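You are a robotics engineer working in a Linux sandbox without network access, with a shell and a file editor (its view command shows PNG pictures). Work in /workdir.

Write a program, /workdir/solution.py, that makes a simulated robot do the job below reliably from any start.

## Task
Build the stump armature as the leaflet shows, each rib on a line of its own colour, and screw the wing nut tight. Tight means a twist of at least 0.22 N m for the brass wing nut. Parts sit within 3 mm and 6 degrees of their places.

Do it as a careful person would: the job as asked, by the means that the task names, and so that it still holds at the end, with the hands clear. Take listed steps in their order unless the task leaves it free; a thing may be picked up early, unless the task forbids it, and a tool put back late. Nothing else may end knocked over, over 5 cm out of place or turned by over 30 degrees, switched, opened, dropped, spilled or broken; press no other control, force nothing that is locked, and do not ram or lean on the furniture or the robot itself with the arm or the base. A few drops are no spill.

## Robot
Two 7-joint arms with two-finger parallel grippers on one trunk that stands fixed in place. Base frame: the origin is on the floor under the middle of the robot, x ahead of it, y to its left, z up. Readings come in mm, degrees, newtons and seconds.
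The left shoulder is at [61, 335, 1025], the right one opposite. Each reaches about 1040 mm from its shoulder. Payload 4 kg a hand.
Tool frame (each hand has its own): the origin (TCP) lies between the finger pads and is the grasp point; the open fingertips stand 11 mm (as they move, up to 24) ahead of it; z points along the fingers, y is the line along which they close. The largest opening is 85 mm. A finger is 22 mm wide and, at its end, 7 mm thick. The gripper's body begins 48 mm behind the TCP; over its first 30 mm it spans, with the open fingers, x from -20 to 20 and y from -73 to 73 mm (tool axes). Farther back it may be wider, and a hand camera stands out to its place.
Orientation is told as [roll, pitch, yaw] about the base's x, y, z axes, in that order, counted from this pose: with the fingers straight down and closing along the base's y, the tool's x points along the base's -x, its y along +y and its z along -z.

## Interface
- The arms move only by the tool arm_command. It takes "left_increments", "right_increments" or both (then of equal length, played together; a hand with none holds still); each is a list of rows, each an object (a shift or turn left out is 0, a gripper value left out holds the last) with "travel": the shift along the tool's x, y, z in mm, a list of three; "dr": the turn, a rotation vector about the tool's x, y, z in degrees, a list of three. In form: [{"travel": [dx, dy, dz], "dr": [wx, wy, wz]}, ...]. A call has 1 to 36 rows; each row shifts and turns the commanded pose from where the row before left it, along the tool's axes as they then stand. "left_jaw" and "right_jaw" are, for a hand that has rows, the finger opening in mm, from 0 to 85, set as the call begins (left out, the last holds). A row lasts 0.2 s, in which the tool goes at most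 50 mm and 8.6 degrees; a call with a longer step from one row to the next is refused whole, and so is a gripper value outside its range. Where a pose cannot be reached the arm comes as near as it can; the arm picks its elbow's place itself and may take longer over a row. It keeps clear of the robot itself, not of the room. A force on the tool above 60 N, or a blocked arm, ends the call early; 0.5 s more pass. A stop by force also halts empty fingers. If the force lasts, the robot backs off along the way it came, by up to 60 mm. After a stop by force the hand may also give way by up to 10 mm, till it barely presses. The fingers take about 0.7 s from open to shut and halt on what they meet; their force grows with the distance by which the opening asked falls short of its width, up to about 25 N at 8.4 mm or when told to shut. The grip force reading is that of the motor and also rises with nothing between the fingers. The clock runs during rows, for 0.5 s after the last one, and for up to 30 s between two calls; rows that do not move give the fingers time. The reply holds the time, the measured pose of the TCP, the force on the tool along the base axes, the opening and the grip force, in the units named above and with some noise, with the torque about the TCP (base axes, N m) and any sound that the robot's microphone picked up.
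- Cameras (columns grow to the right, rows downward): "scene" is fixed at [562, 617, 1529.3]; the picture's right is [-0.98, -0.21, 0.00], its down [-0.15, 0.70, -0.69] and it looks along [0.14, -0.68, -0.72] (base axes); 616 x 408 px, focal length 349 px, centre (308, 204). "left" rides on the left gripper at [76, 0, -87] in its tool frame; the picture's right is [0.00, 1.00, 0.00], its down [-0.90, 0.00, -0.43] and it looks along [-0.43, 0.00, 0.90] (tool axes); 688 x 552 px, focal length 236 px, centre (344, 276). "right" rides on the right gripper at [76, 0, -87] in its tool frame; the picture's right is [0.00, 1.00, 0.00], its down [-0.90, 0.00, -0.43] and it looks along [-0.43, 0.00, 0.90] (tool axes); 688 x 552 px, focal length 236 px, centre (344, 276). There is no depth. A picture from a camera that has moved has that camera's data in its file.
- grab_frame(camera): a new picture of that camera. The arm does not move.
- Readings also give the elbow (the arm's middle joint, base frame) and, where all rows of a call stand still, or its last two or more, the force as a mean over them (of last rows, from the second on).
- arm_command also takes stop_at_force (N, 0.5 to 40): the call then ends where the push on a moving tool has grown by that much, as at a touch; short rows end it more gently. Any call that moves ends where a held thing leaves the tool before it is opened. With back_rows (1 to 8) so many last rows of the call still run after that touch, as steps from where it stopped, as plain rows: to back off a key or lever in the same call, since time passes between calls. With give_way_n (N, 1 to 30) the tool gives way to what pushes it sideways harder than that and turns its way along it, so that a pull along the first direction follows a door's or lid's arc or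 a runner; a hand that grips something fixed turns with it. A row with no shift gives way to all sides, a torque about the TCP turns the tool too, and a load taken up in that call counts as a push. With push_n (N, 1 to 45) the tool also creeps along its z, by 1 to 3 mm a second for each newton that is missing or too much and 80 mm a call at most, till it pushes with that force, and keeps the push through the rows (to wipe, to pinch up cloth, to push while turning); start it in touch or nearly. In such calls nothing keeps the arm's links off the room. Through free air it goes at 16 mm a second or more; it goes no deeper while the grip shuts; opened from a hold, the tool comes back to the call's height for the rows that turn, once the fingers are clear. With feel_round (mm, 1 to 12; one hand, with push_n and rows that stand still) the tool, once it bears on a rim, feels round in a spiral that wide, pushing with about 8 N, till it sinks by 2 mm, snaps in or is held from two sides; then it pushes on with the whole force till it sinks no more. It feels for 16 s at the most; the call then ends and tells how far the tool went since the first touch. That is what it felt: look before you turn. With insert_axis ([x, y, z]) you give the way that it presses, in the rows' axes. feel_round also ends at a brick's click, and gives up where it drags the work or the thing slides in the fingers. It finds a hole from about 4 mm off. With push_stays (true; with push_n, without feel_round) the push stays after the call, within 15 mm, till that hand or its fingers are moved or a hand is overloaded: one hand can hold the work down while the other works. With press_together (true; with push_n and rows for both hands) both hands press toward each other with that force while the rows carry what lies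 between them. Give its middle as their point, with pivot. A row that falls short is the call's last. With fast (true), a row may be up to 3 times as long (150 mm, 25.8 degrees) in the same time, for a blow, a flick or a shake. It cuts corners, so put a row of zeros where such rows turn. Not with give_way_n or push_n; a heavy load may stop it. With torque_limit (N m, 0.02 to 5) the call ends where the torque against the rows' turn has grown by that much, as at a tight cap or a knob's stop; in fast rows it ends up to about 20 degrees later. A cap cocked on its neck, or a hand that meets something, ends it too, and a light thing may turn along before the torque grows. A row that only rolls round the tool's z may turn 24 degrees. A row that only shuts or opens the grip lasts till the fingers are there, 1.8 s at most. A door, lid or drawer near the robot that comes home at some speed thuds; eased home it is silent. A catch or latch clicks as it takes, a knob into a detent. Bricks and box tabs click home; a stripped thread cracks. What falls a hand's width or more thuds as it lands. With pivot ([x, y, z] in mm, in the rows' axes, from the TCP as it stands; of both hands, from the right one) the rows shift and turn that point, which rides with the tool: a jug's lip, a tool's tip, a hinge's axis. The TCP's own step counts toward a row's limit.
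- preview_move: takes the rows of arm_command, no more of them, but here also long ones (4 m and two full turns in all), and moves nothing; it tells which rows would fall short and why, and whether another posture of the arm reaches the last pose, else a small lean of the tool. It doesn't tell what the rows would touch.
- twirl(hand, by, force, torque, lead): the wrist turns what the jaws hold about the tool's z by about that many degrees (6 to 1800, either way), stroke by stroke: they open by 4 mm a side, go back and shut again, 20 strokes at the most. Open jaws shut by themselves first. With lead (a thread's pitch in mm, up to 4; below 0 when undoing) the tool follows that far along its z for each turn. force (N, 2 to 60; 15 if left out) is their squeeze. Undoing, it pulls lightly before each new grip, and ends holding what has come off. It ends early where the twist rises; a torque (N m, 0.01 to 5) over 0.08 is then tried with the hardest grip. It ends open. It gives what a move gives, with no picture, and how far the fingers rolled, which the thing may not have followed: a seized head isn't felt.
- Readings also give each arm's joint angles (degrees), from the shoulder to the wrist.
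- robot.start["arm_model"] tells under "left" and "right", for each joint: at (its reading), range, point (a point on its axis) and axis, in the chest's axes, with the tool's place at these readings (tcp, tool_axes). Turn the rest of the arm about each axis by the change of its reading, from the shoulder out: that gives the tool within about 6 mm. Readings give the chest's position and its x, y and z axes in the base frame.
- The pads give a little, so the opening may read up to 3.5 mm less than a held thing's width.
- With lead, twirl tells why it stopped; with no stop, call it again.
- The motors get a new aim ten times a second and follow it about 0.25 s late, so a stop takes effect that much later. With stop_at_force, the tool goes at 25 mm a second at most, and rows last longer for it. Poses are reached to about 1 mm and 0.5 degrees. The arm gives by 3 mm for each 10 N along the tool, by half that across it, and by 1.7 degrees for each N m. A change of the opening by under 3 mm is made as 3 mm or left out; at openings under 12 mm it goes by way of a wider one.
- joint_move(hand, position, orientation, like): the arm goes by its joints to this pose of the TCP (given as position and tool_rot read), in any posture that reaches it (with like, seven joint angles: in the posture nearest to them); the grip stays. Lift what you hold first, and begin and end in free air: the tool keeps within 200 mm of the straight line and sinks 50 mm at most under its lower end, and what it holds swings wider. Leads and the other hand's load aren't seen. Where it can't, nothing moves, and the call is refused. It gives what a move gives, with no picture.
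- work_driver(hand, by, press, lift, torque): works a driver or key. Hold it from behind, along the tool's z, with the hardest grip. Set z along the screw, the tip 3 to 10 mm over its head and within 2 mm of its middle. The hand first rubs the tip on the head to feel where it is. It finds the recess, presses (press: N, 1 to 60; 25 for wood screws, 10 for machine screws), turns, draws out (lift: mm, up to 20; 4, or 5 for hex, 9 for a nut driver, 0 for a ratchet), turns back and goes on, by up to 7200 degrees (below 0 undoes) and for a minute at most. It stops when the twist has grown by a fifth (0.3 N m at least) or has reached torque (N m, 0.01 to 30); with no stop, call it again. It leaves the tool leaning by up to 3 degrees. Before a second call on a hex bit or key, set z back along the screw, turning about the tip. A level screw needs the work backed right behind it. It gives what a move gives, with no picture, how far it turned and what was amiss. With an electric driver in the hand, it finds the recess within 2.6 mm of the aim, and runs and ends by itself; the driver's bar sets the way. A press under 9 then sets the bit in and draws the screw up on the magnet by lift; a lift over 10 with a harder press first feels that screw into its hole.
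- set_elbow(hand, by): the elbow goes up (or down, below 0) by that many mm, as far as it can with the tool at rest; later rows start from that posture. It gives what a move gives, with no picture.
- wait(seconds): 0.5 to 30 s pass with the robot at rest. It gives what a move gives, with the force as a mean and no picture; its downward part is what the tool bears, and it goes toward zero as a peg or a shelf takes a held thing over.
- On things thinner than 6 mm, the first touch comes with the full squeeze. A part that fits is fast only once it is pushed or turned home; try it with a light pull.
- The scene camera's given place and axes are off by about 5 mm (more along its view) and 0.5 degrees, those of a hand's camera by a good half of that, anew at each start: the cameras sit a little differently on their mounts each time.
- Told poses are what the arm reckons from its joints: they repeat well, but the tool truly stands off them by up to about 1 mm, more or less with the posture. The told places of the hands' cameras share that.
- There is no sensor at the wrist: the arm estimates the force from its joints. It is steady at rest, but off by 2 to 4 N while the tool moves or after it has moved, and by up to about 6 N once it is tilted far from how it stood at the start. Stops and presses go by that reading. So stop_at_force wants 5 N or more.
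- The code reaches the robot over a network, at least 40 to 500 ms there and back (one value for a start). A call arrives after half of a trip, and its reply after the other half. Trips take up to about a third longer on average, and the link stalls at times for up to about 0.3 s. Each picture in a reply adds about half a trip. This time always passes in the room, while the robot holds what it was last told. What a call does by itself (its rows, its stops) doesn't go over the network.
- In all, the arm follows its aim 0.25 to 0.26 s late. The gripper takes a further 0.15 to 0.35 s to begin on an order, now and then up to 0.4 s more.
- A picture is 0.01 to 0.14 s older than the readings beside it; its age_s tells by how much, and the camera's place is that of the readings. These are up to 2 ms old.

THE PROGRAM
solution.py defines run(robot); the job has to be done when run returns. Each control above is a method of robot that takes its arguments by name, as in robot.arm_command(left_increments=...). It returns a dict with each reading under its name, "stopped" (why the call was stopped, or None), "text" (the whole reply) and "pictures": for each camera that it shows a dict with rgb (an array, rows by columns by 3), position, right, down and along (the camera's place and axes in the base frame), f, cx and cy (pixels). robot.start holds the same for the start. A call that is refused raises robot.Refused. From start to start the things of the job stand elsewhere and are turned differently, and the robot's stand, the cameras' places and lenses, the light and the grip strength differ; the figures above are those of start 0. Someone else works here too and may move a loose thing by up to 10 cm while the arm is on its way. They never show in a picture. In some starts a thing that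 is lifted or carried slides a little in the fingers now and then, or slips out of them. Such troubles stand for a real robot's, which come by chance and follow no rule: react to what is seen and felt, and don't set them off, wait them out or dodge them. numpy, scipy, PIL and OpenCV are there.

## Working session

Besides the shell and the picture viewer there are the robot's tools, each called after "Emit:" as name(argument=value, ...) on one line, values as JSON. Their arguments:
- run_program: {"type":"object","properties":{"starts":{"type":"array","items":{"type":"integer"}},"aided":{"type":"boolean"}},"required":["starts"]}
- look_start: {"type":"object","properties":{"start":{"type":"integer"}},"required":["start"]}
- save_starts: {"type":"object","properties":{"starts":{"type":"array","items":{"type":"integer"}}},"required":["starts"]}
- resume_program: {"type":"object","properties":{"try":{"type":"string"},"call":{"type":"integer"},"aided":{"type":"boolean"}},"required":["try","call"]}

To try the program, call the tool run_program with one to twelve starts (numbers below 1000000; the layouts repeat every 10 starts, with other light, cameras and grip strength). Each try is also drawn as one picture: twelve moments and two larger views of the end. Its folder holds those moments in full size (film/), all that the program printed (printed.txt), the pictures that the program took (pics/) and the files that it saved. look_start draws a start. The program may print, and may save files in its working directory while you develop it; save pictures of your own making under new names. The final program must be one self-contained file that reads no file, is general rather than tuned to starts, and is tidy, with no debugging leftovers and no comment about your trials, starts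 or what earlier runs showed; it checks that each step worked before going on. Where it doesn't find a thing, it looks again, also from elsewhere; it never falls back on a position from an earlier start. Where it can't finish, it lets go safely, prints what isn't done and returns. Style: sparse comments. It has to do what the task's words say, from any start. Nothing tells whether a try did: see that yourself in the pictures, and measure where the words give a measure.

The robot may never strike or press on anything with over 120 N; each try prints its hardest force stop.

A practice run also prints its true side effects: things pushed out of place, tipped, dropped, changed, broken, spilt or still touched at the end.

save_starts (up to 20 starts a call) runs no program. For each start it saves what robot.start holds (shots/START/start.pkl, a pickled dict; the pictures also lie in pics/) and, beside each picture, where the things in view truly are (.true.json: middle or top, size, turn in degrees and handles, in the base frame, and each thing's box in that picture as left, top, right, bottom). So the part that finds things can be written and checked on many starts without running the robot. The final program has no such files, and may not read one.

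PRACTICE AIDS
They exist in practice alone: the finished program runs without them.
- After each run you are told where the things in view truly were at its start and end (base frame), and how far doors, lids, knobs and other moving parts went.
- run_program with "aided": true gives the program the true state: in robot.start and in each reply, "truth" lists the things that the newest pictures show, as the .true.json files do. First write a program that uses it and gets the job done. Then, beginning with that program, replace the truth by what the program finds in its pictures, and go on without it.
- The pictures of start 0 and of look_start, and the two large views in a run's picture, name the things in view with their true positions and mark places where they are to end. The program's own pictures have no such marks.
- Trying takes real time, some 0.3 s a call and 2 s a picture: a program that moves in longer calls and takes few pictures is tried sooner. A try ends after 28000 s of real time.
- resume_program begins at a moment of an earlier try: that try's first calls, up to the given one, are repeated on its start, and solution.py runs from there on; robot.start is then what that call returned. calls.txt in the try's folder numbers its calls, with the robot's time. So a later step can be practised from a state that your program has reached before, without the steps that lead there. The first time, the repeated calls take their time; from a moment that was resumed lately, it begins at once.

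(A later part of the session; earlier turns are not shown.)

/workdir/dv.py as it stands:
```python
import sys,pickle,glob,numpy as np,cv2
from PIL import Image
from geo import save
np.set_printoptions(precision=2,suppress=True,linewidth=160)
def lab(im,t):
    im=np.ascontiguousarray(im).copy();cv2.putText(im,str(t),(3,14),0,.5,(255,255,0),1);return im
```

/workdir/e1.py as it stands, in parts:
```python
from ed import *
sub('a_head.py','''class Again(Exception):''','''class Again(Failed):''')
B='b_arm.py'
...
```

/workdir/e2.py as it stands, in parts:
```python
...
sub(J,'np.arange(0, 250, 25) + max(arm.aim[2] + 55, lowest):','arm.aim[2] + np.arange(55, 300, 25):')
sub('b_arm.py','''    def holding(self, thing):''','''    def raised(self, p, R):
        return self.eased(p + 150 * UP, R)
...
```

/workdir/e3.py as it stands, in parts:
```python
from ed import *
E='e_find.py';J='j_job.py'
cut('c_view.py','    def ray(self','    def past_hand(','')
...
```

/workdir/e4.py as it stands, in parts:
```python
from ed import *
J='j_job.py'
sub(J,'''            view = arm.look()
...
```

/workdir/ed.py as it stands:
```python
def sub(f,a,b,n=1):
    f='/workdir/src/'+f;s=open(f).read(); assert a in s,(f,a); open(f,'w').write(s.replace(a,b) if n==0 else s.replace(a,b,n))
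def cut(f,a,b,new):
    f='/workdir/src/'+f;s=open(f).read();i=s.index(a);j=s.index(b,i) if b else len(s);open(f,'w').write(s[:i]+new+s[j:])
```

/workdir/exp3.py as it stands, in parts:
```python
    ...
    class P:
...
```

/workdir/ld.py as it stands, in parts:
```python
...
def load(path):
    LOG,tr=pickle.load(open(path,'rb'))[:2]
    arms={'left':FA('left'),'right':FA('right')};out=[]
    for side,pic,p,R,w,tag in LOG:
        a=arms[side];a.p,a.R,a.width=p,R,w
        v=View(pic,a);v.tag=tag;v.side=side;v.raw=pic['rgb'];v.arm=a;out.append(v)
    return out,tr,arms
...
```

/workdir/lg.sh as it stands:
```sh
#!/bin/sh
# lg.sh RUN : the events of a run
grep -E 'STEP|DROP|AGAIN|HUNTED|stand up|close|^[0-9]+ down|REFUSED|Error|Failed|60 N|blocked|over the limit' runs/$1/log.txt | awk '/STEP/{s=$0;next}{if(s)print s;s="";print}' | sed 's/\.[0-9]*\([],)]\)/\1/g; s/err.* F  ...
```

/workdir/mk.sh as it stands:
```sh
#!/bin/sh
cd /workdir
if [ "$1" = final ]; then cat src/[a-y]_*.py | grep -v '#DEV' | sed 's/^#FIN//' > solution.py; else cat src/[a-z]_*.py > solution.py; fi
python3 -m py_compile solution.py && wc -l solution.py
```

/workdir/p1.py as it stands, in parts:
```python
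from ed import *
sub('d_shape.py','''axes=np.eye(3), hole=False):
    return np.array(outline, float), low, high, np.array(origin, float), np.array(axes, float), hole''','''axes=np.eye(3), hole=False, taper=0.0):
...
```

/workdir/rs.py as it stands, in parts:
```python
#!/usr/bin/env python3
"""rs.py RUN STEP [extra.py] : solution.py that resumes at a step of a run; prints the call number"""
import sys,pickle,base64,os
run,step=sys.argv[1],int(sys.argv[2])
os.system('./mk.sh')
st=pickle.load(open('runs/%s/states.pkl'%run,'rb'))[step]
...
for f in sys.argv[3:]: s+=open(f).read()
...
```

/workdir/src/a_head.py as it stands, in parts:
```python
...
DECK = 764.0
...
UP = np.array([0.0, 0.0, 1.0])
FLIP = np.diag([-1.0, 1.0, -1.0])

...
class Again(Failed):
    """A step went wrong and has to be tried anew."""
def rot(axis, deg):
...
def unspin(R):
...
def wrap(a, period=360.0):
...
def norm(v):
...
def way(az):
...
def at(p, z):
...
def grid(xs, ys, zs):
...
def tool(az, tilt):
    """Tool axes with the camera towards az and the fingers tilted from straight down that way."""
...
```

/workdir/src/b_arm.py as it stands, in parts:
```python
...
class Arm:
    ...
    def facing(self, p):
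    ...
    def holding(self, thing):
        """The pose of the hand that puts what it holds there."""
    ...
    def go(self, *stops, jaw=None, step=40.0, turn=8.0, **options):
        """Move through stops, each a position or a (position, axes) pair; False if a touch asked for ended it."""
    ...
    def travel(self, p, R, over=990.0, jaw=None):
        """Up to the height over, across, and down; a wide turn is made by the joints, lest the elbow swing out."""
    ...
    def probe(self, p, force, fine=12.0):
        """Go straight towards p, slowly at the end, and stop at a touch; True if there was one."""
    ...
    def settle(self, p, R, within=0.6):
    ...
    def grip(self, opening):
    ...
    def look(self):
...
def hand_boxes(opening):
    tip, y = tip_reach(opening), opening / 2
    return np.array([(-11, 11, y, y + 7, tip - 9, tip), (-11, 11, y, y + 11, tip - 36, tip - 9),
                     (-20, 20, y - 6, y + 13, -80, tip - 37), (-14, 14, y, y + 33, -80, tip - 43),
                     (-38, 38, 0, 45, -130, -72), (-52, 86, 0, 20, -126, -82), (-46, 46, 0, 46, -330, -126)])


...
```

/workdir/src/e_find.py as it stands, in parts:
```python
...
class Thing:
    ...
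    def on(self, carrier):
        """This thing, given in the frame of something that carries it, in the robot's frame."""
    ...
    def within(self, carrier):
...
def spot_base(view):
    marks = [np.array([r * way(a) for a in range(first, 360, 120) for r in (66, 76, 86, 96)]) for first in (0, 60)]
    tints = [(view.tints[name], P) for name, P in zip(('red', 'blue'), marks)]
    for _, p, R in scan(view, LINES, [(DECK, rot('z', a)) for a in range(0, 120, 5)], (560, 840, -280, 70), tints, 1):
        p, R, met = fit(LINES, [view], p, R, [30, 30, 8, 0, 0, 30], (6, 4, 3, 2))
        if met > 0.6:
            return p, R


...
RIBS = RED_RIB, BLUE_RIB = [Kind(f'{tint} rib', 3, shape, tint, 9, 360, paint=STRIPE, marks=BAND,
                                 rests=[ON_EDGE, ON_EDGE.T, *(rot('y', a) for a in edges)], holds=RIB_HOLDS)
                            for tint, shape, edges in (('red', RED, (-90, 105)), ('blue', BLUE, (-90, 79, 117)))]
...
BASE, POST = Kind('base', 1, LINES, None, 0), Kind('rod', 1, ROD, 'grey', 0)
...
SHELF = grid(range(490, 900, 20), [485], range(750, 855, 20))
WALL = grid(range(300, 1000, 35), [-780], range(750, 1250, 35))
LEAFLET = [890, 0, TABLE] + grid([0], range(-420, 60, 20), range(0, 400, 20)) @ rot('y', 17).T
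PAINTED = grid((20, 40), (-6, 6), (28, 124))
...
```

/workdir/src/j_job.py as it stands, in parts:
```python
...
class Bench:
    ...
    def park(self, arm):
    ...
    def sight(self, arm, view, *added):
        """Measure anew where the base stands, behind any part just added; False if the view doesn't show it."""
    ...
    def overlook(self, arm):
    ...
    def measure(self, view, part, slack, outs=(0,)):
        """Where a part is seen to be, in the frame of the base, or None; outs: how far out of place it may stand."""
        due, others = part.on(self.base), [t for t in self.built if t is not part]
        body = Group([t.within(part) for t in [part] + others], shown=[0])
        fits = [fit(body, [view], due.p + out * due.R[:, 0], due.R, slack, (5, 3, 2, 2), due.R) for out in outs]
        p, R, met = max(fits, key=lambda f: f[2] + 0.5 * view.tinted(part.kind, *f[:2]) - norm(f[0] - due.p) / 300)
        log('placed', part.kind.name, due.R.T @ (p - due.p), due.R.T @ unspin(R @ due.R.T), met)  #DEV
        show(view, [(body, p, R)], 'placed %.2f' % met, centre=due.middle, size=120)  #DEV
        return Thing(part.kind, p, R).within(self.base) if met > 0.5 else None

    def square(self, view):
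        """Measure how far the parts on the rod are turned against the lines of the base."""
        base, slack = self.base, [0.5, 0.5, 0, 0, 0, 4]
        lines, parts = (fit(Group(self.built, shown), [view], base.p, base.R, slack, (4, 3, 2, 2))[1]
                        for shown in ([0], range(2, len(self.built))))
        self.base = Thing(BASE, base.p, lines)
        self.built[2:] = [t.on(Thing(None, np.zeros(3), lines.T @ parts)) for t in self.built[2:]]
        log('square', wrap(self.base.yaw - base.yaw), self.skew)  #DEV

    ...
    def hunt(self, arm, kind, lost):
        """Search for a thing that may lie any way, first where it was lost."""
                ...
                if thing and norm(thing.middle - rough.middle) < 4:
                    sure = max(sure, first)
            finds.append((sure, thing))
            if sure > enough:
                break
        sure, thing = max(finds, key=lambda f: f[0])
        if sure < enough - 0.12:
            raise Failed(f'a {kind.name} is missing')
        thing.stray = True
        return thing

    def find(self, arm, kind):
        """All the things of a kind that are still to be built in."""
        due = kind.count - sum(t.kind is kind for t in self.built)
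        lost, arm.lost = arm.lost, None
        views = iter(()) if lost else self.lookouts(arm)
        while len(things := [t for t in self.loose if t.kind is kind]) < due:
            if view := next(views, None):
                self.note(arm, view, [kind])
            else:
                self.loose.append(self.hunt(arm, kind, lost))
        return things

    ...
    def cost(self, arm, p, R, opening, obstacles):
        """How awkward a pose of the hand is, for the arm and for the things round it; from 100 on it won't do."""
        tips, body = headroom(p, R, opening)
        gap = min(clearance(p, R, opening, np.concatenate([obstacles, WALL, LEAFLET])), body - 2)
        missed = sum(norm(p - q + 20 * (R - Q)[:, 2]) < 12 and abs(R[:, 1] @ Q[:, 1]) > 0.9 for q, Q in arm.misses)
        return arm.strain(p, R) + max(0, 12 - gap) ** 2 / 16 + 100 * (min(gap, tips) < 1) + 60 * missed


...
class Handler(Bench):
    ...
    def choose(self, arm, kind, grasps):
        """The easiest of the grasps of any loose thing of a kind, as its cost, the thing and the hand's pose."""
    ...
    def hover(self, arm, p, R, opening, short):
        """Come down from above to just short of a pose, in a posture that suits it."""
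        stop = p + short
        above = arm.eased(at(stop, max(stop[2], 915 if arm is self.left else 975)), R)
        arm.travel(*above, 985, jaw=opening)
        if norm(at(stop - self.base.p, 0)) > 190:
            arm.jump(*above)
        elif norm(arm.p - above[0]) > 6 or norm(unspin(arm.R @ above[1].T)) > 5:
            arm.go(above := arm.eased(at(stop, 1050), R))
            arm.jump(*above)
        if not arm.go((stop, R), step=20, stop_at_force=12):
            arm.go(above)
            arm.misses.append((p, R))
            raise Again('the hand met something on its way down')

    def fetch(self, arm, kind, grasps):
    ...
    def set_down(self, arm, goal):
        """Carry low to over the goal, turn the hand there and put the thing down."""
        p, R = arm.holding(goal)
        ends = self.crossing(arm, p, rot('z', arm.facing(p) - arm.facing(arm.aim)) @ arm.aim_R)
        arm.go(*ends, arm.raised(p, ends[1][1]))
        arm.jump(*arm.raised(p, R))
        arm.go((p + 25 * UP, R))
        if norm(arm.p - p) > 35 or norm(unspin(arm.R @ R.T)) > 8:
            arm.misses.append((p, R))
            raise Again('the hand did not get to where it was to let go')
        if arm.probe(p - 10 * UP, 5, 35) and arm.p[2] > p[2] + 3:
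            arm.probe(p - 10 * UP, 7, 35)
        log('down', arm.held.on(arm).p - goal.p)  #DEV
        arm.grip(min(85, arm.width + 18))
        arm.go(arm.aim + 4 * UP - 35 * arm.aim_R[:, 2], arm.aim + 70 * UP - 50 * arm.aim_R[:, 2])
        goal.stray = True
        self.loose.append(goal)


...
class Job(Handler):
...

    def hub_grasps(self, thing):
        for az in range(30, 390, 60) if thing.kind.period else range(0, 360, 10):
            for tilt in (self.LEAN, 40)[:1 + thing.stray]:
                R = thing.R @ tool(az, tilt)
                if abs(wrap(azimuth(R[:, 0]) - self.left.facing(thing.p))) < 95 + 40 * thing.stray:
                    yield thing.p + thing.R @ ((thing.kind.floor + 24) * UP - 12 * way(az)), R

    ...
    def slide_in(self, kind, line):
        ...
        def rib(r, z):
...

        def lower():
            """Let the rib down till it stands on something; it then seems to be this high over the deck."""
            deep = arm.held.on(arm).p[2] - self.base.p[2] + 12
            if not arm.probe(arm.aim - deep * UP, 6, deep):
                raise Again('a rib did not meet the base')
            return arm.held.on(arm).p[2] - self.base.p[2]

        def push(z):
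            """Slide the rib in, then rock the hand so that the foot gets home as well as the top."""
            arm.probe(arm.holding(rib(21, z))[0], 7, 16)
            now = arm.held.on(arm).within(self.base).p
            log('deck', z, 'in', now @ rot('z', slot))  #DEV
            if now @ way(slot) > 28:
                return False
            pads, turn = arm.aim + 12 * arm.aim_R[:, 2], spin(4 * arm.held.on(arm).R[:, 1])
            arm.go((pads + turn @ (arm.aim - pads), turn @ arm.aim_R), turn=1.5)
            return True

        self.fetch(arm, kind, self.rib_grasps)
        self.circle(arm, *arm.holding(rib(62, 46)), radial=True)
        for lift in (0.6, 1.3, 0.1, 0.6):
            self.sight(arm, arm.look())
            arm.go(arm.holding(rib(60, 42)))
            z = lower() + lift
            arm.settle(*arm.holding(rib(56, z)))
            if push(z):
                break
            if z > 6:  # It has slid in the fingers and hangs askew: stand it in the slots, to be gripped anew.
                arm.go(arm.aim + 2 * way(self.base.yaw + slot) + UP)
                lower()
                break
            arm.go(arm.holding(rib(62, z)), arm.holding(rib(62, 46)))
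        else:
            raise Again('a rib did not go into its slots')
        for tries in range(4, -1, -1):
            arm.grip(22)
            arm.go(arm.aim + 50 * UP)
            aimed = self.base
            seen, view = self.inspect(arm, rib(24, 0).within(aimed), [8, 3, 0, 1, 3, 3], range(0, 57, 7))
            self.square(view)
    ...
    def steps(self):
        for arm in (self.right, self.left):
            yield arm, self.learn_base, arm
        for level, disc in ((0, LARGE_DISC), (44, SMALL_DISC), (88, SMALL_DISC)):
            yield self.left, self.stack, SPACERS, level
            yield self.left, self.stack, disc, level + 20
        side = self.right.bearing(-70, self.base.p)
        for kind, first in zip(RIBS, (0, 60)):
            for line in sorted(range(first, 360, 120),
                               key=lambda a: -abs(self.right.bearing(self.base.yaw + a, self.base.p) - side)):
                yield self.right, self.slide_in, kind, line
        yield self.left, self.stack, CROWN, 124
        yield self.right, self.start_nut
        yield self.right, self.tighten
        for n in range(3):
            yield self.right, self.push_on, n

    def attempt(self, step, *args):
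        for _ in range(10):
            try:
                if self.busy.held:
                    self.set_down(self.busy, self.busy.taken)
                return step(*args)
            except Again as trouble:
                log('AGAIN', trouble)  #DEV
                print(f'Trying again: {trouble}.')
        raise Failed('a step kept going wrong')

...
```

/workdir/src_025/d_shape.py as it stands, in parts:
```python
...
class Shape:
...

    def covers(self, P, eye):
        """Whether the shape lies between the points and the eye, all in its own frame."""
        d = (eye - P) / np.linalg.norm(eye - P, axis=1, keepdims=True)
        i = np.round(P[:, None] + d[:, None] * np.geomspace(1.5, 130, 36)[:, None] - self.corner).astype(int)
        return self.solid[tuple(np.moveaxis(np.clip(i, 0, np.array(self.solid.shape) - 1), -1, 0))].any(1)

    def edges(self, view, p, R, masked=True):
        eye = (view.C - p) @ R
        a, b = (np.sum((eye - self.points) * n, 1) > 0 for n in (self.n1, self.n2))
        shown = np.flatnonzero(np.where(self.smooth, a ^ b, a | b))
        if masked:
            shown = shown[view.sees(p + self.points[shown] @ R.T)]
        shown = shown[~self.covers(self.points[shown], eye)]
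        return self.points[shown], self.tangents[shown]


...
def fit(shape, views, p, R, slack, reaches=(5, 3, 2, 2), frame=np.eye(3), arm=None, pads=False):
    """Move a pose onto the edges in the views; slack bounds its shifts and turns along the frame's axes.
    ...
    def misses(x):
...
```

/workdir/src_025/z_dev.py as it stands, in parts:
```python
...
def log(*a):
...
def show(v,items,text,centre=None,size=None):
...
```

```bash
cd /workdir; ls runs | tr '\n' ' '; echo; for r in runs/022_* runs/023_* runs/024_* runs/025_* runs/026_*; do awk -v r=$r '/ deck /{ if ($3>9) {p=6; print r} } p>0 && /deck|placed|AGAIN|^[0-9]+ down|STEP/{print "    " substr($0,1,110); p--; if (/STEP/) p=0}' $r/log.txt; done 2>/dev/null | head -150
```

```text
002_start7 003_start7 004_start7 005_start7 006_start10 006_start11 006_start12 006_start13 006_start14 006_start15 006_start16 006_start18 007_start0 007_start3 008_start0 008_start3 009_start0 009_start1 009_start3 009_start6 009_start8 010_start1 011_start0 011_start3 011_start4 012_start0 013_start0 014_start0 015_start0 016_start0 017_start20 017_start21 017_start22 017_start23 017_start24 017_start25 017_start26 017_start27 018_start20 018_start27 019_start30 019_start33 020_start41 020_start44 020_start45 020_start46 021_start41 022_start50 022_start51 022_start52 022_start53 022_start54 022_start55 022_start56 022_start57 022_start58 022_start59 023_start60 023_start62 023_start63 023_start64 023_start65 023_start67 023_start68 023_start69 024_start62 025_start70 025_start71 025_start72 025_start73 025_start74 025_start76 025_start78 025_start79 026_start70 026_start72 026_start74 026_start75 026_start77 026_start79 
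runs/025_start70
    305 deck 21.57 in [28.1, -0.2, 21.7]
runs/025_start70
    315 deck 21.87 in [28.4, -0.2, 21.9]
runs/025_start70
    326 deck 21.14 in [29.1, -0.3, 21.6]
runs/025_start70
    337 deck 21.38 in [28.9, -0.6, 21.5]
    338 AGAIN a rib did not go into its slots
    354 down [0.3, 0.2, 20.6]
    360 AGAIN the red rib is not where it was
    421 deck 0.76 in [22.8, 0.0, 0.3]
    437 placed red rib [-0.5, -0.7, 0.0] [-0.2, 0.4, -0.0] 0.89
runs/025_start70
    462 deck 34.66 in [29.3, 0.4, 34.4]
runs/025_start70
    470 deck 33.06 in [29.3, 0.7, 32.7]
runs/025_start70
    480 deck 28.9 in [29.7, 0.0, 28.7]
runs/025_start70
    491 deck 27.56 in [29.0, 0.5, 27.1]
    492 AGAIN a rib did not go into its slots
    502 down [0.4, -0.3, 24.5]
    529 deck 8.7 in [25.7, 0.2, 8.5]
    536 placed red rib [1.9, 0.6, 0.0] [0.4, -0.3, 1.0] 0.8
    546 deck 0.3 in [22.9, 0.1, -0.2]
runs/025_start72
    432 deck 20.91 in [28.3, -0.1, 20.3]
runs/025_start72
    441 deck 21.62 in [28.9, -0.6, 20.7]
runs/025_start72
    450 deck 20.48 in [28.2, -0.6, 20.2]
runs/025_start72
    460 deck 20.96 in [27.9, 0.3, 20.1]
    473 placed red rib [1.3, 0.5, 0.0] [-0.1, -0.1, -0.0] 0.67
    473 STEP 9
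runs/025_start72
    725 deck 21.0 in [33.6, 0.1, 20.2]
runs/025_start72
    734 deck 21.87 in [33.6, 0.6, 21.6]
runs/025_start72
    744 deck 21.36 in [34.0, 0.8, 20.2]
runs/025_start72
    755 deck 21.39 in [34.1, 0.7, 21.2]
    756 AGAIN a rib did not go into its slots
    769 down [0.1, 0.1, 0.1]
runs/025_start72
    791 deck 22.06 in [33.5, 0.8, 21.3]
runs/025_start72
    800 deck 22.48 in [33.5, 0.9, 21.4]
runs/025_start72
    808 deck 21.33 in [33.2, 0.2, 20.1]
    818 deck 1.34 in [23.2, 0.3, 0.4]
    832 placed red rib [0.4, -0.7, 0.0] [0.1, 0.1, -0.3] 0.83
    832 STEP 11
runs/025_start72
    859 deck 20.29 in [29.5, 0.6, 20.3]
runs/025_start72
    869 deck 20.87 in [29.4, 0.7, 20.3]
runs/025_start72
    880 deck 19.69 in [39.6, 0.7, 19.6]
runs/025_start72
    888 deck 20.25 in [29.8, 1.1, 20.3]
    890 AGAIN a rib did not go into its slots
    902 down [0.2, 0.4, 19.7]
    907 AGAIN the blue rib is not where it was
    971 deck 0.52 in [25.9, 1.2, 0.3]
    978 placed blue rib [-0.0, -0.7, 0.0] [0.1, -0.1, 0.2] 0.84
runs/025_start72
    1059 deck 23.1 in [38.7, -1.8, 23.2]
runs/025_start72
    1068 deck 23.8 in [28.3, 0.8, 23.1]
runs/025_start72
    1078 deck 22.27 in [28.0, 1.0, 22.4]
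    1085 placed blue rib [-0.3, 0.3, 0.0] [0.1, -0.8, 0.6] 0.7
    1095 deck 0.3 in [22.1, -0.1, 0.0]
    1102 placed blue rib [-0.9, -0.5, 0.0] [0.4, -0.2, -0.2] 0.69
    1102 STEP 14
runs/025_start79
    762 deck 29.58 in [44.2, 0.6, 30.4]
runs/025_start79
    770 deck 29.57 in [44.4, 0.6, 30.0]
runs/025_start79
    781 deck 27.95 in [44.7, 1.5, 28.9]
runs/025_start79
    789 deck 27.87 in [45.1, 0.9, 28.7]
    792 AGAIN a rib did not go into its slots
    806 down [0.9, -0.1, 27.2]
    813 AGAIN the blue rib is not where it was
runs/025_start79
    882 deck 10.72 in [26.2, 0.4, 10.5]
    890 placed blue rib [2.2, -0.2, 0.0] [-0.1, 0.4, -0.0] 0.82
    903 deck 0.3 in [22.0, -0.2, -0.1]
    912 placed blue rib [0.3, -0.1, 0.0] [-0.1, 0.1, 0.1] 0.78
    912 STEP 12
runs/026_start72
    582 deck 43.74 in [82.3, 14.7, 44.6]
    594 placed red rib [0.3, 1.1, 0.0] [-0.3, -0.1, 0.1] 0.28
    600 placed red rib [1.5, 0.5, 0.0] [-0.3, 0.6, -0.6] 0.25
    603 placed red rib [1.7, 1.4, 0.0] [-0.3, -0.4, 0.6] 0.43
    603 AGAIN the red rib is not in its place
    676 down [0.3, 0.4, -0.3]
runs/026_start72
    723 deck 37.66 in [85.9, -36.0, 38.6]
    733 placed red rib [6.7, -0.2, 0.0] [0.0, 0.0, -0.1] 0.44
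    738 placed red rib [14.4, -0.0, 0.0] [0.0, 0.4, -0.6] 0.57
    748 AGAIN the red rib was not gripped
    846 down [0.2, 0.1, 5.2]
    899 deck 1.25 in [51.8, -25.4, 0.7]
runs/026_start72
    980 deck 50.48 in [40.6, -41.6, 44.4]
    1003 AGAIN the red rib is not in its place
runs/026_start75
    405 deck 25.26 in [43.0, 0.1, 25.0]
    421 placed red rib [0.1, -0.5, 0.0] [0.5, -0.9, 0.5] 0.32
    424 placed red rib [0.3, 1.3, 0.0] [-0.1, -0.8, 1.0] 0.41
    428 placed red rib [-2.3, 0.4, 0.0] [0.2, -0.1, 1.0] 0.56
    428 STEP 9
runs/026_start79
    613 deck 20.08 in [39.8, 0.7, 20.7]
    621 placed red rib [-0.2, 0.4, 0.0] [-0.2, 0.2, 1.1] 0.69
    621 STEP 10
```

```bash
cd /workdir; ls shots | tr '\n' ' '; cat ld.py; python3 - <<'E'
import json,glob,numpy as np
for s in sorted(glob.glob('shots/*'),key=lambda s:int(s.split('/')[1]))[:10]:
    T={}
    for f in glob.glob(s+'/pics/*.true.json'):
        d=json.load(open(f)); d=d if isinstance(d,list) else d.get('things',d)
        for t in d: T[t['name']]=t
    if s.endswith('/0'): print({k:(v.get('centre'),v.get('size')) for k,v in T.items()})
    b=[v for k,v in T.items() if 'base' in k or 'stand' in k][0];c=np.array(b['centre'][:2])
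    print(s,c,sorted((int(np.linalg.norm(np.array(v['centre'][:2])-c)),k) for k,v in T.items())[1:6])
E
```

```text
0 1 2 3 4 5 6 7 8 9 from dv import *
import glob as _g
for _f in sorted(_g.glob('/workdir/src/[a-y]_*.py')): exec(compile(open(_f).read(),_f,'exec'))
class FA:
    def __init__(s,side): s.side=side;s.mount=np.zeros(6);s.wood=None
def load(path):
    LOG,tr=pickle.load(open(path,'rb'))[:2]
    arms={'left':FA('left'),'right':FA('right')};out=[]
    for side,pic,p,R,w,tag in LOG:
        a=arms[side];a.p,a.R,a.width=p,R,w
        v=View(pic,a);v.tag=tag;v.side=side;v.raw=pic['rgb'];v.arm=a;out.append(v)
    return out,tr,arms
S6=[10,11,12,13,14,15,16,18]
def T(tr,name): return [t for t in tr if name in t['name']]
def pick(vs,side,tag): return [v for v in vs if v.side==side and v.tag.startswith(tag)]
def u8(x,lo,hi): return (np.clip((x-lo)/(hi-lo),0,1)*255).astype(np.uint8)
def overlay(v,items,half=None,sc=4,c=None,size=None):
    c=items[0][1]+items[0][2]@items[0][0].points.mean(0) if c is None else c
    uv=v.project(c);half=half or 50
    x0,y0=np.round(uv-half).astype(int)
    if size: sc=size/(2*half)
    M=np.array([[sc,0,-x0*sc+(sc-1)/2],[0,sc,-y0*sc+(sc-1)/2]])
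    im=cv2.warpAffine(u8(np.clip(v.rgb,0,9)**.7,0,1.35),M,(int(2*half*sc),)*2,flags=cv2.INTER_CUBIC)
    for sh,p,R in items:
        P,_=sh.edges(v,p,R)
        if len(P)==0: continue
        for q in v.project(p+P@R.T)@M[:,:2].T+M[:,2]: cv2.circle(im,tuple(np.round(q).astype(int).tolist()),1,(0,255,0),-1)
    return im
def loadc(s):
    vs,tr,arms=load('runs/006_start%d/log.pkl'%s)
    B=T(tr,'base')[0];b=at(B['centre'],764)
    for side in ('left','right'):
        V=pick(vs,side,'base')+pick(vs,side,'survey')[:1]
        p,R,q=fit(LINES,V,b,rot('z',B['yaw']),[30,30,0,0,0,30],(8,5,3,2),arm=arms[side])
        p,R,q=fit(LINES,V,p,R,[30,30,2,0,0,30],(8,6,4,3,2,2),arm=arms[side],pads=True)
        for v in vs:
            if v.side==side: v.remount(arms[side].mount);v.free=v.past_hand(v.free.shape)
        arms[side].base=p,R,q
    return vs,tr,arms
def loadrun(run):
    import geo,os
    d=glob.glob('/workdir/runs/%s*'%run)[0]
    meta=pickle.load(open(d+'/views.pkl','rb'))
    files=[f for f in sorted(glob.glob(d+'/pics/*.png'),key=lambda f:int(os.path.basename(f).split('_')[0])) if not os.path.basename(f).startswith('000') and 'scene' not in f][-len(meta):]
    st=pickle.load(open(d+'/state.pkl','rb')) if os.path.exists(d+'/state.pkl') else {}
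    class L:
        def __len__(s): return len(meta)
        def __getitem__(s,i):
            side,p,R,w,mount,wood,t=meta[i][:7]
            a=FA(side);a.p,a.R,a.width,a.mount,a.wood=p,R,w,st[side][0] if side in st else mount,wood
            if side in st: a.base,a.yaw=st[side][2:4]
            pic=geo.cam(files[i]);v=View(pic,a);v.raw=pic['rgb'];v.arm=a;v.side=side;v.t=t;v.n=i;v.file=files[i];return v
    return L()
def log(*a): pass
def show(*a,**k): pass
{'armature base': ([673.0, -114.0, 834.0], [216.0, 216.0, 189.0]), 'large slotted disc': ([610.0, 103.0, 752.0], [111.0, 112.0, 24.0]), 'spacer tube': ([667.0, 358.0, 750.0], [24.0, 23.0, 20.0]), 'small slotted disc': ([780.0, 89.0, 752.0], [91.0, 92.0, 24.0]), 'red root rib': ([753.0, -394.0, 811.0], [78.0, 9.0, 131.0]), 'blue branch rib': ([748.0, -532.0, 811.0], [72.0, 9.0, 131.0]), 'branch stub': ([608.0, -412.0, 762.0], [19.0, 19.0, 45.0])}
shots/0 [ 673. -114.] [(225, 'large slotted disc'), (229, 'small slotted disc'), (291, 'red root rib'), (305, 'branch stub'), (424, 'blue branch rib')]
shots/1 [ 655. -108.] [(206, 'large slotted disc'), (244, 'small slotted disc'), (295, 'branch stub'), (295, 'red root rib'), (422, 'blue branch rib')]
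shots/2 [ 683. -105.] [(206, 'small slotted disc'), (214, 'large slotted disc'), (264, 'red root rib'), (346, 'branch stub'), (400, 'blue branch rib')]
shots/3 [ 636. -103.] [(208, 'large slotted disc'), (255, 'small slotted disc'), (291, 'branch stub'), (332, 'red root rib'), (464, 'blue branch rib')]
shots/4 [ 693. -113.] [(212, 'small slotted disc'), (234, 'large slotted disc'), (264, 'red root rib'), (283, 'branch stub'), (395, 'blue branch rib')]
shots/5 [ 647. -116.] [(214, 'small slotted disc'), (220, 'large slotted disc'), (290, 'red root rib'), (291, 'branch stub'), (423, 'blue branch rib')]
shots/6 [ 636. -107.] [(204, 'large slotted disc'), (217, 'branch stub'), (246, 'small slotted disc'), (322, 'red root rib'), (442, 'blue branch rib')]
shots/7 [661. -98.] [(199, 'large slotted disc'), (245, 'small slotted disc'), (300, 'branch stub'), (307, 'red root rib'), (439, 'blue branch rib')]
shots/8 [ 692. -126.] [(218, 'branch stub'), (221, 'large slotted disc'), (227, 'small slotted disc'), (274, 'red root rib'), (411, 'blue branch rib')]
shots/9 [646. -99.] [(202, 'large slotted disc'), (240, 'small slotted disc'), (312, 'red root rib'), (328, 'branch stub'), (406, 'spacer tube')]
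```

```bash
cd /workdir; ./lg.sh 026_start70 200 | tail -42 | head -30; cat tr.sh
```

```text
763 DROP fake rack shift [23, -55, 0]
763 STEP 11
772 AGAIN the rack is not where it was
794 DROP blue rib 13 [723, -180, 810]
796 AGAIN the blue rib slipped out
840 HUNTED blue rib [810, -269, 760] 89.94 truth [(810, -268, 760)]
938 STEP 13
966 HUNTED blue rib [770, -287, 757] 89.95 truth [(771, -286, 757)]
1022 HUNTED blue rib [732, -308, 756] 89.9 truth [(732, -307, 756)]
1079 HUNTED blue rib [691, -322, 755] 89.75 truth [(691, -322, 756)]
1134 HUNTED blue rib [735, -332, 745] 89.56 truth [(736, -331, 744)]
1166 stand up blue rib [735, -332, 745] 89.56 cost 6.75 [768, -341, 760] [-0, -0, -1] [-0, 0, 0] to [552, -511, 740] -52.09 0.0
1187 close [1, -0, -0] 0.88
1197 REFUSED [553, -539, 986] [-21, 33, 3, 70, -1, 75, 142] [-57, 53, -0, 101, -84, 92, -24] it found no way there; nothing moved
1197 REFUSED [553, -539, 986] [-21, 33, 3, 70, -1, 75, 142] [-69, 55, -18, 101, -77, 79, -26] it found no way there; nothing moved
1197 REFUSED [553, -539, 986] [-21, 33, 3, 70, -1, 75, 142] [-80, 59, -35, 101, -68, 66, -30] it found no way there; nothing moved
1197 REFUSED [553, -539, 986] [-21, 33, 3, 70, -1, 75, 142] [-88, 66, -50, 101, -57, 54, -37] it found no way there; nothing moved
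1205 AGAIN the blue rib slipped out
1252 HUNTED blue rib [559, -472, 744] 90.03 truth [(560, -472, 744)]
1258 stand up blue rib [559, -472, 744] 90.03 cost 8.23 [526, -469, 761] [0, 0, -1] [0, -0, 0] to [562, -526, 740] -68.97 0.0
1269 close [-0, -0, -0] 0.92
1286    r play [554, -553, 861]  F [0, 0, -0] T -0.51 w 48.3 [-58, 63, 0, 114, -100, 90, -2]  stopped in row 4 (right hand): the arm was blocked (forearm on something ou 
1286 AGAIN the arm met something on its way
1288    r play [526, -470, 911]  F [-1, -0, -2] T -0.56 w 48.3 [-57, 59, -1, 123, -95, 91, 4]  stopped in row 7 (right hand): the arm was blocked (forearm on something ou 
1288 AGAIN the arm met something on its way
1290    r play [526, -470, 911]  F [1, 0, 0] T -0.51 w 48.3 [-57, 59, -1, 123, -95, 91, 5]  stopped in row 5 (right hand): the arm was blocked (forearm on something ou 
1290 AGAIN the arm met something on its way
1292    r play [526, -470, 911]  F [0, 1, -0] T -0.7 w 48.3 [-57, 59, -1, 123, -95, 91, 5]  stopped in row 6 (right hand): the arm was blocked; the commanded pose is n 
1292 AGAIN the arm met something on its way
1294    r play [526, -470, 911]  F [0, 1, 0] T -0.78 w 48.3 [-57, 59, -1, 123, -94, 90, 5]  stopped in row 6 (right hand): the arm was blocked (forearm on something ou 
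#!/bin/sh
# tr.sh RUN t0 t1 : compact trace
awk -v a=$2 -v b=$3 '$1>=a && $1<=b' runs/$1/log.txt | python3 -c "
import sys,re
for l in sys.stdin:
    l=re.sub(r'-?\d+\.\d+',lambda m:('%.0f' if abs(float(m[0]))>20 else '%.1f')%float(m[0]) if abs(float(m[0]))>1.5 or ' play ' not in l else '%.0f'%float(m[0]),l).replace(', ',',').replace('-0,','0,').replace('-0]','0]').replace('[0,0,0]','0').replace('(right hand): ','').replace('(left hand): ','').replace('stopped in row','STOP').replace('the force on the tool','F')
    print(re.sub(' +',' ',l).strip()[:${4:-190}])"
```

```bash
cd /workdir; cp -r src src_026; python3 - <<'E'
from ed import *
J='j_job.py'
# 1 tint gate
cut(J,"        fits = [fit(body, [view], due.p + out * due.R[:, 0]","    def square(",'''        fits = [fit(body, [view], due.p + out * due.R[:, 0], due.R, slack, (5, 3, 2, 2), due.R) for out in outs]
        fits = [(p, R, met, view.tinted(part.kind, p, R)) for p, R, met in fits]
        p, R, met, tinted = max(fits, key=lambda f: f[2] + 0.5 * f[3] - norm(f[0] - due.p) / 300)
        log('placed', part.kind.name, due.R.T @ (p - due.p), due.R.T @ unspin(R @ due.R.T), met, 'tint', tinted)  #DEV
        show(view, [(body, p, R)], 'placed %.2f' % met, centre=due.middle, size=120)  #DEV
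        if met > 0.5 and (tinted > 0.6 or part.kind not in RIBS):
            return Thing(part.kind, p, R).within(self.base)

''')
# 2 slides
cut(J,"        def lower():","        def push(z):",'''        def lower():
            """Let the rib down on the deck; it then seems to be this high over it."""
            arm.go(arm.holding(rib(60, 42)))
            if not arm.probe(arm.aim - 54 * UP, 6, 54):
                raise Again('a rib did not meet the base')
            return arm.held.on(arm).p[2] - self.base.p[2]

''')
sub(J,"if now @ way(slot) > 28:","if now @ way(slot) > 30:")
cut(J,"        for lift in (0.6, 1.3, 0.1, 0.6):","            arm.go(arm.holding(rib(62, z)), arm",'''        gripped = arm.held
        for lift in (0.6, 1.3, 0.1, 0.6):
            self.sight(arm, arm.look())
            if (z := lower()) > 12 and arm.held is gripped:  # A rib that slides this far also swings its foot outward.
                log('slid', z)  #DEV
                arm.go(arm.aim + 40 * UP)
                arm.held = Thing(kind, np.array([18, 0, -z]), rot('y', -10)).on(gripped)
                z = lower()
            z += lift
            arm.settle(*arm.holding(rib(56, z)))
            if push(z):
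                break
''')
# 4 cabinet, blocked
sub('e_find.py',"LEAFLET = [890","CABINET = grid(range(120, 281, 40), range(-770, -489, 40), range(760, 961, 40))\nLEAFLET = [890")
sub(J,"[obstacles, WALL, LEAFLET]","[obstacles, WALL, CABINET, LEAFLET]")
sub(J,'''            try:
                if self.busy.held:''','''            try:
                if 'blocked' in (self.busy.stopped or ''):
                    self.park(self.busy)
                if self.busy.held:''')
sub(J,'''        p, R = arm.holding(goal)
        ends =''','''        p, R = arm.holding(goal)
        arm.misses.append((p, R))
        ends =''')
sub(J,'''            arm.misses.append((p, R))
            raise Again('the hand did not get to where it was to let go')
''','''            raise Again('the hand did not get to where it was to let go')
        arm.misses.pop()
''')
# 5 knuckles
sub('b_arm.py',"(-14, 14, y, y + 33, -80, tip - 43),\n","(-14, 14, y, y + 33, -80, tip - 43),\n                     (-14, 14, 0, 66, -100, -58), (-14, 14, 0, y / 2 + 49, -58, -42),\n")
# 6 overlap
sub(J,'''        thing.stray = True
        return thing
''','''        thing.stray, tree = True, cKDTree(thing.cloud)
        self.loose = [t for t in self.loose if t.kind in RIBS or tree.query(t.cloud)[0].min() > 2]
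        return thing
''')
sub(J,"                self.loose.append(self.hunt(arm, kind, lost))","                found = self.hunt(arm, kind, lost)\n                self.loose.append(found)")
# 3 base
sub('e_find.py',"(560, 840, -280, 70)","(530, 840, -280, 70)")
sub(J,'''    def hub_grasps(self, thing):''','''    def draw_near(self):
        """If the base stands where the hands cannot work all round it, draw it to a better place by its rod."""
        arm, base = self.left, self.base
        tree = cKDTree(np.concatenate([SHELF] + [t.cloud for t in self.loose])[:, :2])

        def cost(p):
            return max(0, norm((p - WORKPLACE)[:2]) - 30) + max(0, 150 - tree.query(p[:2])[0]) + norm(p - base.p) / 20

        goal = min(WORKPLACE + grid(range(-60, 61, 10), range(-60, 61, 10), [0]), key=cost)
        log('draw', base.p, goal, cost(base.p), cost(goal))  #DEV
        if cost(base.p) < cost(goal) + 12:
            return
        az = arm.facing(base.p) + wrap(base.yaw + 30 - arm.facing(base.p), 60)
        p, R = base.p + 30 * UP - 12 * way(az), tool(az, self.LEAN)
        arm.travel(p + 70 * UP - 40 * way(az), R, 1000, jaw=60)
        if self.sight(arm, arm.look()) and norm(self.base.p - base.p) < 8:
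            p = p + self.base.p - base.p
            if arm.go(p + 30 * UP, p, stop_at_force=10):
                arm.grip(0)
                arm.go(arm.aim + at(goal - self.base.p, 0), step=6)
                self.base = Thing(BASE, arm.p + self.base.p - p, self.base.R)
                arm.grip(60)
        arm.go(arm.aim + 70 * UP - 40 * way(az))
        self.overlook(arm)
        if cost(self.base.p) > cost(goal) + 12:
            raise Again('the base is not yet where it is to be')

    def hub_grasps(self, thing):''')
sub(J,'''            yield arm, self.learn_base, arm
''','''            yield arm, self.learn_base, arm
        yield self.left, self.draw_near
''')
sub('a_head.py',"FLIP = np","WORKPLACE = np.array([665.0, -112.0, DECK])\nFLIP = np")
E
sed -i 's/n==11/n==12/' exp3.py; ./mk.sh; cat t42.py | head -30; for r in 025_start70 025_start72 025_start79 026_start75 026_start79; do grep -n -B4 -m3 -E 'deck (2|3)[0-9]\.' runs/$r/log.txt | head -0; done; ./tr.sh 026_start75 385 406 150; grep -E ' (39[0-9]|40[0-5])\.' runs/026_start75/calls.txt
```

```text
1760 solution.py
import sys;sys.argv=['',0]
import os
from t25 import *
import t25
for run in sorted(os.listdir('runs')):
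    if not run.startswith('022'): continue
    ST=pickle.load(open(f'runs/{run}/states.pkl','rb'));o=[]
    for n,kind in ((2,SPACERS),(3,LARGE_DISC),(4,SPACERS),(5,SMALL_DISC),(7,SMALL_DISC),(8,RED_RIB),(9,RED_RIB),(10,RED_RIB),(11,BLUE_RIB),(13,BLUE_RIB),(14,CROWN),(15,WING_NUT)):
        if n not in ST: continue
        st=ST[n];J.base=up(st['base']);J.slots=[up(t) for t in st['slots']];J.built=[up(t) for t in st['built']];J.loose=[up(t) for t in st['loose']]
        arm=J.right if kind in RIBS or kind is WING_NUT else J.left
        J.standing=lambda arm,kind:[t for t in J.loose if t.kind is kind]
        if not J.standing(arm,kind): continue
        g=J.rib_grasps if kind in RIBS else J.nut_grasps if kind is WING_NUT else J.hub_grasps
        t0=time.time();c,t,p,R=J.choose(arm,kind,g);dt=time.time()-t0
        o.append('%.0f/%.0f(%.1fs)'%(J.cost(arm,p,R,kind.span+13,J.barriers(t.p,t)),J.cost(arm,p,R,kind.span+13,J.obstacles(t.p,t)),dt))
    print(run,*o,len(J.barriers(J.base.p)),len(J.obstacles(J.base.p)))
385 r play [734,-303,887] err [1,0,0] 0 F [1,-1,-1.8] T 0 w 22 [3,49,0,62,0,57,-3]
387 r play [734,-303,857] err 0 0 F [0,-1,-1] T 0 w 22 [3,51,0,64,0,53,-3] {'stop_at_force': 8}
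388 r play [734,-303,857] err 0 0 F [0,-1,-2] T 0 w 9.3 [3,51,0,64,0,53,-3]
397 r play [560,-67,921] err [0,-1,0] 0 F [0,-1,-1] T 0 w 9.0 [8,50,-34,61,15,81,115]
397 sight [647,-116,764] [-0.3,0.4,0.1] 0.0 1.0
399 r play [561,-68,917] err [0,-1,-2] 0 F [-1,0,0] T 0 w 9.0 [8,51,-34,61,15,80,115]
402 r play [561,-68,864] err [0,0,36] 0 F [-1,-1,2.2] T 0 w 9.0 [8,52,-34,62,16,78,115] {'stop_at_force': 6} STOP 12 F changed by as much as
403 r play [565,-70,901] err 0 0 F [-1,1,0] T 0 w 9.0 [8,52,-34,61,16,79,115]
405 r play [595,-87,901] err [-18.4,10.6,0] 0 F [-1,0,0] T -0 w 9.0 [7,53,-34,58,16,81,117] {'stop_at_force': 7} STOP 3 F changed by as much as
405 deck 25 in [43,0.1,25]
406 r play [575,-75,902] err [0,-1,0] [0,-1,0] F [0,-1,-3.0] T -0 w 9.0 [7,52,-34,60,16,80,116]
166 396.4 s arm_command
167 397.4 s arm_command
168 397.7 s grab_frame
169 399.0 s arm_command
170 402.1 s arm_command
171 403.2 s arm_command
172 405.2 s arm_command
```

```bash
cd /workdir; python3 - <<'E'
from ed import *
J='j_job.py'
cut('d_shape.py',"    def covers(self, P, eye):","    def edges(self, view, p, R, masked",'''    def contains(self, P):
        i = np.clip(np.round(P - self.corner).astype(int), 0, np.array(self.solid.shape) - 1)
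        return self.solid[tuple(np.moveaxis(i, -1, 0))]

    def covers(self, P, eye):
        """Whether the shape lies between the points and the eye, all in its own frame."""
        d = (eye - P) / np.linalg.norm(eye - P, axis=1, keepdims=True)
        return self.contains(P[:, None] + d[:, None] * np.geomspace(1.5, 130, 36)[:, None]).any(1)

''')
sub(J,'''        thing.stray, tree = True, cKDTree(thing.cloud)
        self.loose = [t for t in self.loose if t.kind in RIBS or tree.query(t.cloud)[0].min() > 2]
''','''        thing.stray = True
        self.loose = [t for t in self.loose
                      if t.kind in RIBS or kind.shape.contains(t.within(thing).cloud).mean() < 0.02]
''')
E
cat > exp4.py <<'E'

# resume with a rib in the hand, already brought round
RESUME['n']+=1
_f0,_c0,FIRST=Job.fetch,Job.circle,[1,1]
def fetch(self,arm,kind,grasps):
    if not FIRST[0]: return _f0(self,arm,kind,grasps)
    FIRST[0]=0
    _,thing,p,R=self.choose(arm,kind,grasps);self.loose.remove(thing)
    arm.held,arm.taken=thing.within(Thing(None,p,R)),thing
def circle(self,*a,**k):
    if not FIRST[1]: return _c0(self,*a,**k)
    FIRST[1]=0
Job.fetch,Job.circle=fetch,circle
_s0=skip
def skip(job,n): return n>RESUME['n'] or _s0(job,n)
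E
python3 t42.py; python3 rs.py 026_start75 8 exp4.py; for a in "025_start70 296" "025_start70 455" "025_start72 425" "025_start72 850" "025_start72 1050" "025_start79 755" "026_start79 604"; do set -- $a; echo $a; grep STEP runs/$1/log.txt | awk -v t=$2 '$1<t' | tail -1;  awk -v t=$2 '$2>t-6 && $2<t+6 && /grab/' runs/$1/calls.txt; done
```

```text
022_start50 0/0(0.1s) 0/0(0.0s) 1/1(0.1s) 0/0(0.0s) 1/1(0.0s) 3/3(0.1s) 2/2(0.0s) 2/2(0.0s) 3/3(0.0s) 0/0(0.0s) 0/0(0.0s) 4/4(0.0s) 12848 8558
022_start51 0/0(0.1s) 0/0(0.0s) 0/0(0.1s) 1/1(0.0s) 1/1(0.0s) 3/3(0.1s) 3/3(0.0s) 2/2(0.0s) 3/3(0.0s) 0/0(0.0s) 0/0(0.0s) 0/0(0.0s) 12761 8500
022_start52 1/1(0.1s) 1/1(0.0s) 1/1(0.1s) 0/0(0.0s) 1/1(0.0s) 3/3(0.1s) 3/3(0.1s) 3/3(0.0s) 3/3(0.0s) 0/0(0.0s) 0/0(0.0s) 1/1(0.0s) 13002 8598
022_start53 1/1(0.1s) 0/0(0.0s) 1/1(0.1s) 0/0(0.0s) 1/1(0.0s) 3/3(0.1s) 2/2(0.0s) 3/3(0.0s) 3/3(0.0s) 0/0(0.0s) 0/0(0.0s) 0/0(0.0s) 12477 8345
022_start54 0/0(0.1s) 0/0(0.0s) 0/0(0.1s) 1/1(0.0s) 0/0(0.0s) 3/3(0.1s) 10743 6998
022_start55 0/0(0.1s) 0/0(0.0s) 0/0(0.1s) 0/0(0.0s) 1/1(0.0s) 3/3(0.1s) 3/3(0.1s) 2/2(0.0s) 3/3(0.0s) 0/0(0.0s) 0/0(0.0s) 0/0(0.0s) 13211 8772
022_start56 0/0(0.1s) 0/0(0.0s) 0/0(0.1s) 0/0(0.0s) 1/1(0.0s) 3/3(0.1s) 3/3(0.0s) 3/3(0.0s) 3/3(0.0s) 0/0(0.0s) 0/0(0.0s) 12867 8709
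022_start57 0/0(0.1s) 0/0(0.0s) 1/1(0.1s) 0/0(0.0s) 0/0(0.0s) 3/3(0.1s) 3/3(0.0s) 2/2(0.0s) 3/3(0.0s) 0/0(0.0s) 0/0(0.0s) 0/0(0.0s) 13057 8797
022_start58 0/0(0.1s) 0/0(0.0s) 0/0(0.1s) 0/0(0.0s) 1/1(0.0s) 2/2(0.1s) 3/3(0.0s) 3/3(0.0s) 3/3(0.0s) 0/0(0.0s) 0/0(0.0s) 4/4(0.0s) 13705 9290
022_start59 1/1(0.1s) 0/0(0.0s) 1/1(0.1s) 0/0(0.0s) 1/1(0.0s) 3/3(0.1s) 3/3(0.0s) 2/2(0.0s) 3/3(0.0s) 0/0(0.0s) 0/0(0.0s) 0/0(0.0s) 12681 8420
1764 solution.py
try 026_start75 call ['153', '363.8', 's', 'arm_command'] t 363.8
025_start70 296
263 STEP 8
139 296.3 s grab_frame
025_start70 455
437 STEP 9
215 454.2 s grab_frame
025_start72 425
388 STEP 8
196 424.1 s grab_frame
025_start72 850
832 STEP 11
421 851.4 s grab_frame
025_start72 1050
1039 STEP 13
521 1053.3 s grab_frame
025_start79 755
495 STEP 11
299 753.5 s grab_frame
026_start79 604
585 STEP 9
224 604.3 s grab_frame
```

Emit:
resume_program(try="026_start75", call=167, aided=true)

```text
start 75: the program ran to its end; ended at 606 s after 71 calls; force stops 0; side effects: ar rib0 on the floor; picture: runs/027_start75/film.png
truly, at the start (base frame, mm): armature base middle [647.0, -116.0, 834.0], turned -90.0 degrees; large slotted disc middle [577.0, 93.0, 752.0], turned -77.0 degrees; spacer tube middle [842.0, 120.0, 750.0], turned -103.0 degrees; small slotted disc middle [625.0, 244.0, 752.0], turned -65.0 degrees; spacer tube middle [732.0, 201.0, 750.0], turned -104.0 degrees; small slotted disc middle [750.0, 72.0, 752.0], turned -59.0 degrees; spacer tube middle [736.0, 317.0, 750.0], turned -84.0 degrees; red root rib middle [734.0, -302.0, 811.0], turned -1.0 degrees; blue branch rib middle [728.0, -440.0, 811.0], turned -1.0 degrees; red root rib middle [733.0, -348.0, 811.0], turned -1.0 degrees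; blue branch rib middle [727.0, -486.0, 811.0], turned -1.0 degrees; red root rib middle [732.0, -394.0, 811.0], turned -1.0 degrees; blue branch rib middle [726.0, -532.0, 811.0], turned -1.0 degrees; branch stub middle [556.0, -296.0, 762.0], turned -76.0 degrees; branch stub middle [635.0, -316.0, 762.0], turned -79.0 degrees; branch stub middle [535.0, -385.0, 762.0], turned -125.0 degrees
truly, at the end (base frame, mm): armature base middle [647.0, -116.0, 834.0], turned -90.0 degrees; large slotted disc middle [646.0, -116.0, 796.0], turned -149.0 degrees; small slotted disc middle [647.0, -116.0, 884.0], turned -145.0 degrees; small slotted disc middle [646.0, -116.0, 840.0], turned -89.0 degrees; red root rib middle [149.0, -370.0, 4.0], turned 164.0 degrees; blue branch rib middle [728.0, -440.0, 811.0], turned -1.0 degrees; red root rib middle [733.0, -353.0, 811.0], turned -1.0 degrees; blue branch rib middle [727.0, -486.0, 811.0], turned -1.0 degrees; red root rib middle [732.0, -394.0, 811.0], turned -1.0 degrees; blue branch rib middle [726.0, -532.0, 811.0], turned -1.0 degrees; branch stub middle [556.0, -296.0, 762.0], turned -76.0 degrees; branch stub middle [635.0, -316.0, 762.0], turned -79.0 degrees; branch stub middle [535.0, -385.0, 762.0], turned -125.0 degrees; crown ring middle [834.0, 267.0, 754.0], turned -62.0 degrees; brass wing nut middle [624.0, -445.0, 751.0], turned -14.0 degrees; vent pin middle [651.0, 545.0, 779.0], turned -90.0 degrees
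Trying again: a rib did not meet the base.
Trying again: the red rib is not where it was.
Stopped: a red rib is missing. Not built in: 1 x cap, 1 x wing nut, 3 x stub, 3 x red rib, 3 x blue rib.
```

```bash
cd /workdir; ./tr.sh 027_start75 0 440 170 | grep -v spot | head -40; ls runs/027_start75/pics | head; cat t29.py | head -20
```

```text
0 STEP 9
400 r play [560,-68,1050] err 0 0 F [1,-1,-1] T -0 w 9.0 [11,47,-35,42,14,102,115]
407 r jump [594,-136,1050] err [0.3,-0.0,0.1] [0.0,-0.1,-0.1] F [1.4,0.0,-2.3] T -0.1 w 9.0 [19,19,-1,88,0,48,0]
409 r play [594,-136,985] err 0 0 F [1,-2,-1] T 0 w 70 [19,22,-1,96,1,36,0]
409 sight [647,-116,764] [-0.6,-0.2,-0.0] 0.1 0.7
409 sight [647,-116,764] [-0.0,-0.0,0.0] 0.0 0.7
415 r play [562,-68,917] err 0 0 F [0,-1,0] T -0 w 70 [7,51,-37,60,18,81,113]
420 r play [562,-68,863] err 0 0 F [0,-2,1] T 0 w 70 [6,54,-36,65,19,74,113] {'stop_at_force': 6}
420 AGAIN a rib did not meet the base
424 r play [733,-303,1007] err 0 0 F [1,0,-1] T 0 w 70 [-10,55,-32,31,16,91,120]
431 r jump [733,-303,1007] err [0.4,0.7,0.2] [-0.1,0.1,0.1] F [1.5,-0.5,-1.3] T -0.0 w 70 [3,45,0,48,1,76,-4]
433 r play [733,-303,882] err 0 0 F [2,-2,-1] T -0 w 70 [3,49,0,62,1,57,-4]
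435 r play [733,-303,847] err [1,1,32] 0 F [0,-1.6,0] T -0 w 70 [3,49,0,63,1,56,-4] {'stop_at_force': 5} STOP 6 F changed by as much as
437 r play [733,-303,847] err [1,0,32] 0 F 0 T -0 w 70 [3,49,0,63,1,56,-4] {'stop_at_force': 7} STOP 5 F changed by as much as
437 down [0.9,-0.3,22]
438 r play [734,-303,879] err [0,0,-1] 0 F [1,0,-1] T -0 w 85 [3,50,0,62,1,56,-4]
440 r play [724,-302,998] err [0,-1,-1] 0 F [0,-1,-1] T 0 w 85 [3,43,0,53,1,72,-4]
440 fetch red rib [695,-302,746] -1.0 -32
205_left.json
205_left.png
206_right.json
206_right.png
210_right.json
210_right.png
211_right.json
211_right.png
225_right.json
225_right.png
"""t29.py RUN:t[:x,y,z] ... : crops of the last views before those times"""
from ld import *
rows=[]
for a in sys.argv[1:]:
    run,t,c,*n=a.split(':');L=loadrun(run);meta=pickle.load(open('runs/%s/views.pkl'%run,'rb'));c=np.array(eval(c),float)
    for i in [i for i in range(len(L)) if meta[i][6]<=float(t)+.6][-int(n[0] if n else 3):]:
        v=L[i];rows.append(lab(overlay(v,[],c=c,half=int(min(260,110*v.f/max(60,(c-v.C)@v.M[:,2]))),size=400),'%s %d t%d'%(run[-2:],i,meta[i][6]))[:400,:400])
rows=[np.pad(r,((0,400-r.shape[0]),(0,400-r.shape[1]),(0,0))) for r in rows];rows+=[rows[0]*0]*(-len(rows)%4)
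Image.fromarray(np.vstack([np.hstack(rows[i:i+4]) for i in range(0,len(rows),4)])).save('v/a.jpg',quality=90)
```

```bash
cd /workdir; sed -i "s/^RESUME\['n'\]+=1/RESUME['n']+=1;RESUME['busy']='right'/" exp4.py; python3 rs.py 026_start75 8 exp4.py
```

```text
1764 solution.py
try 026_start75 call ['153', '363.8', 's', 'arm_command'] t 363.8
```

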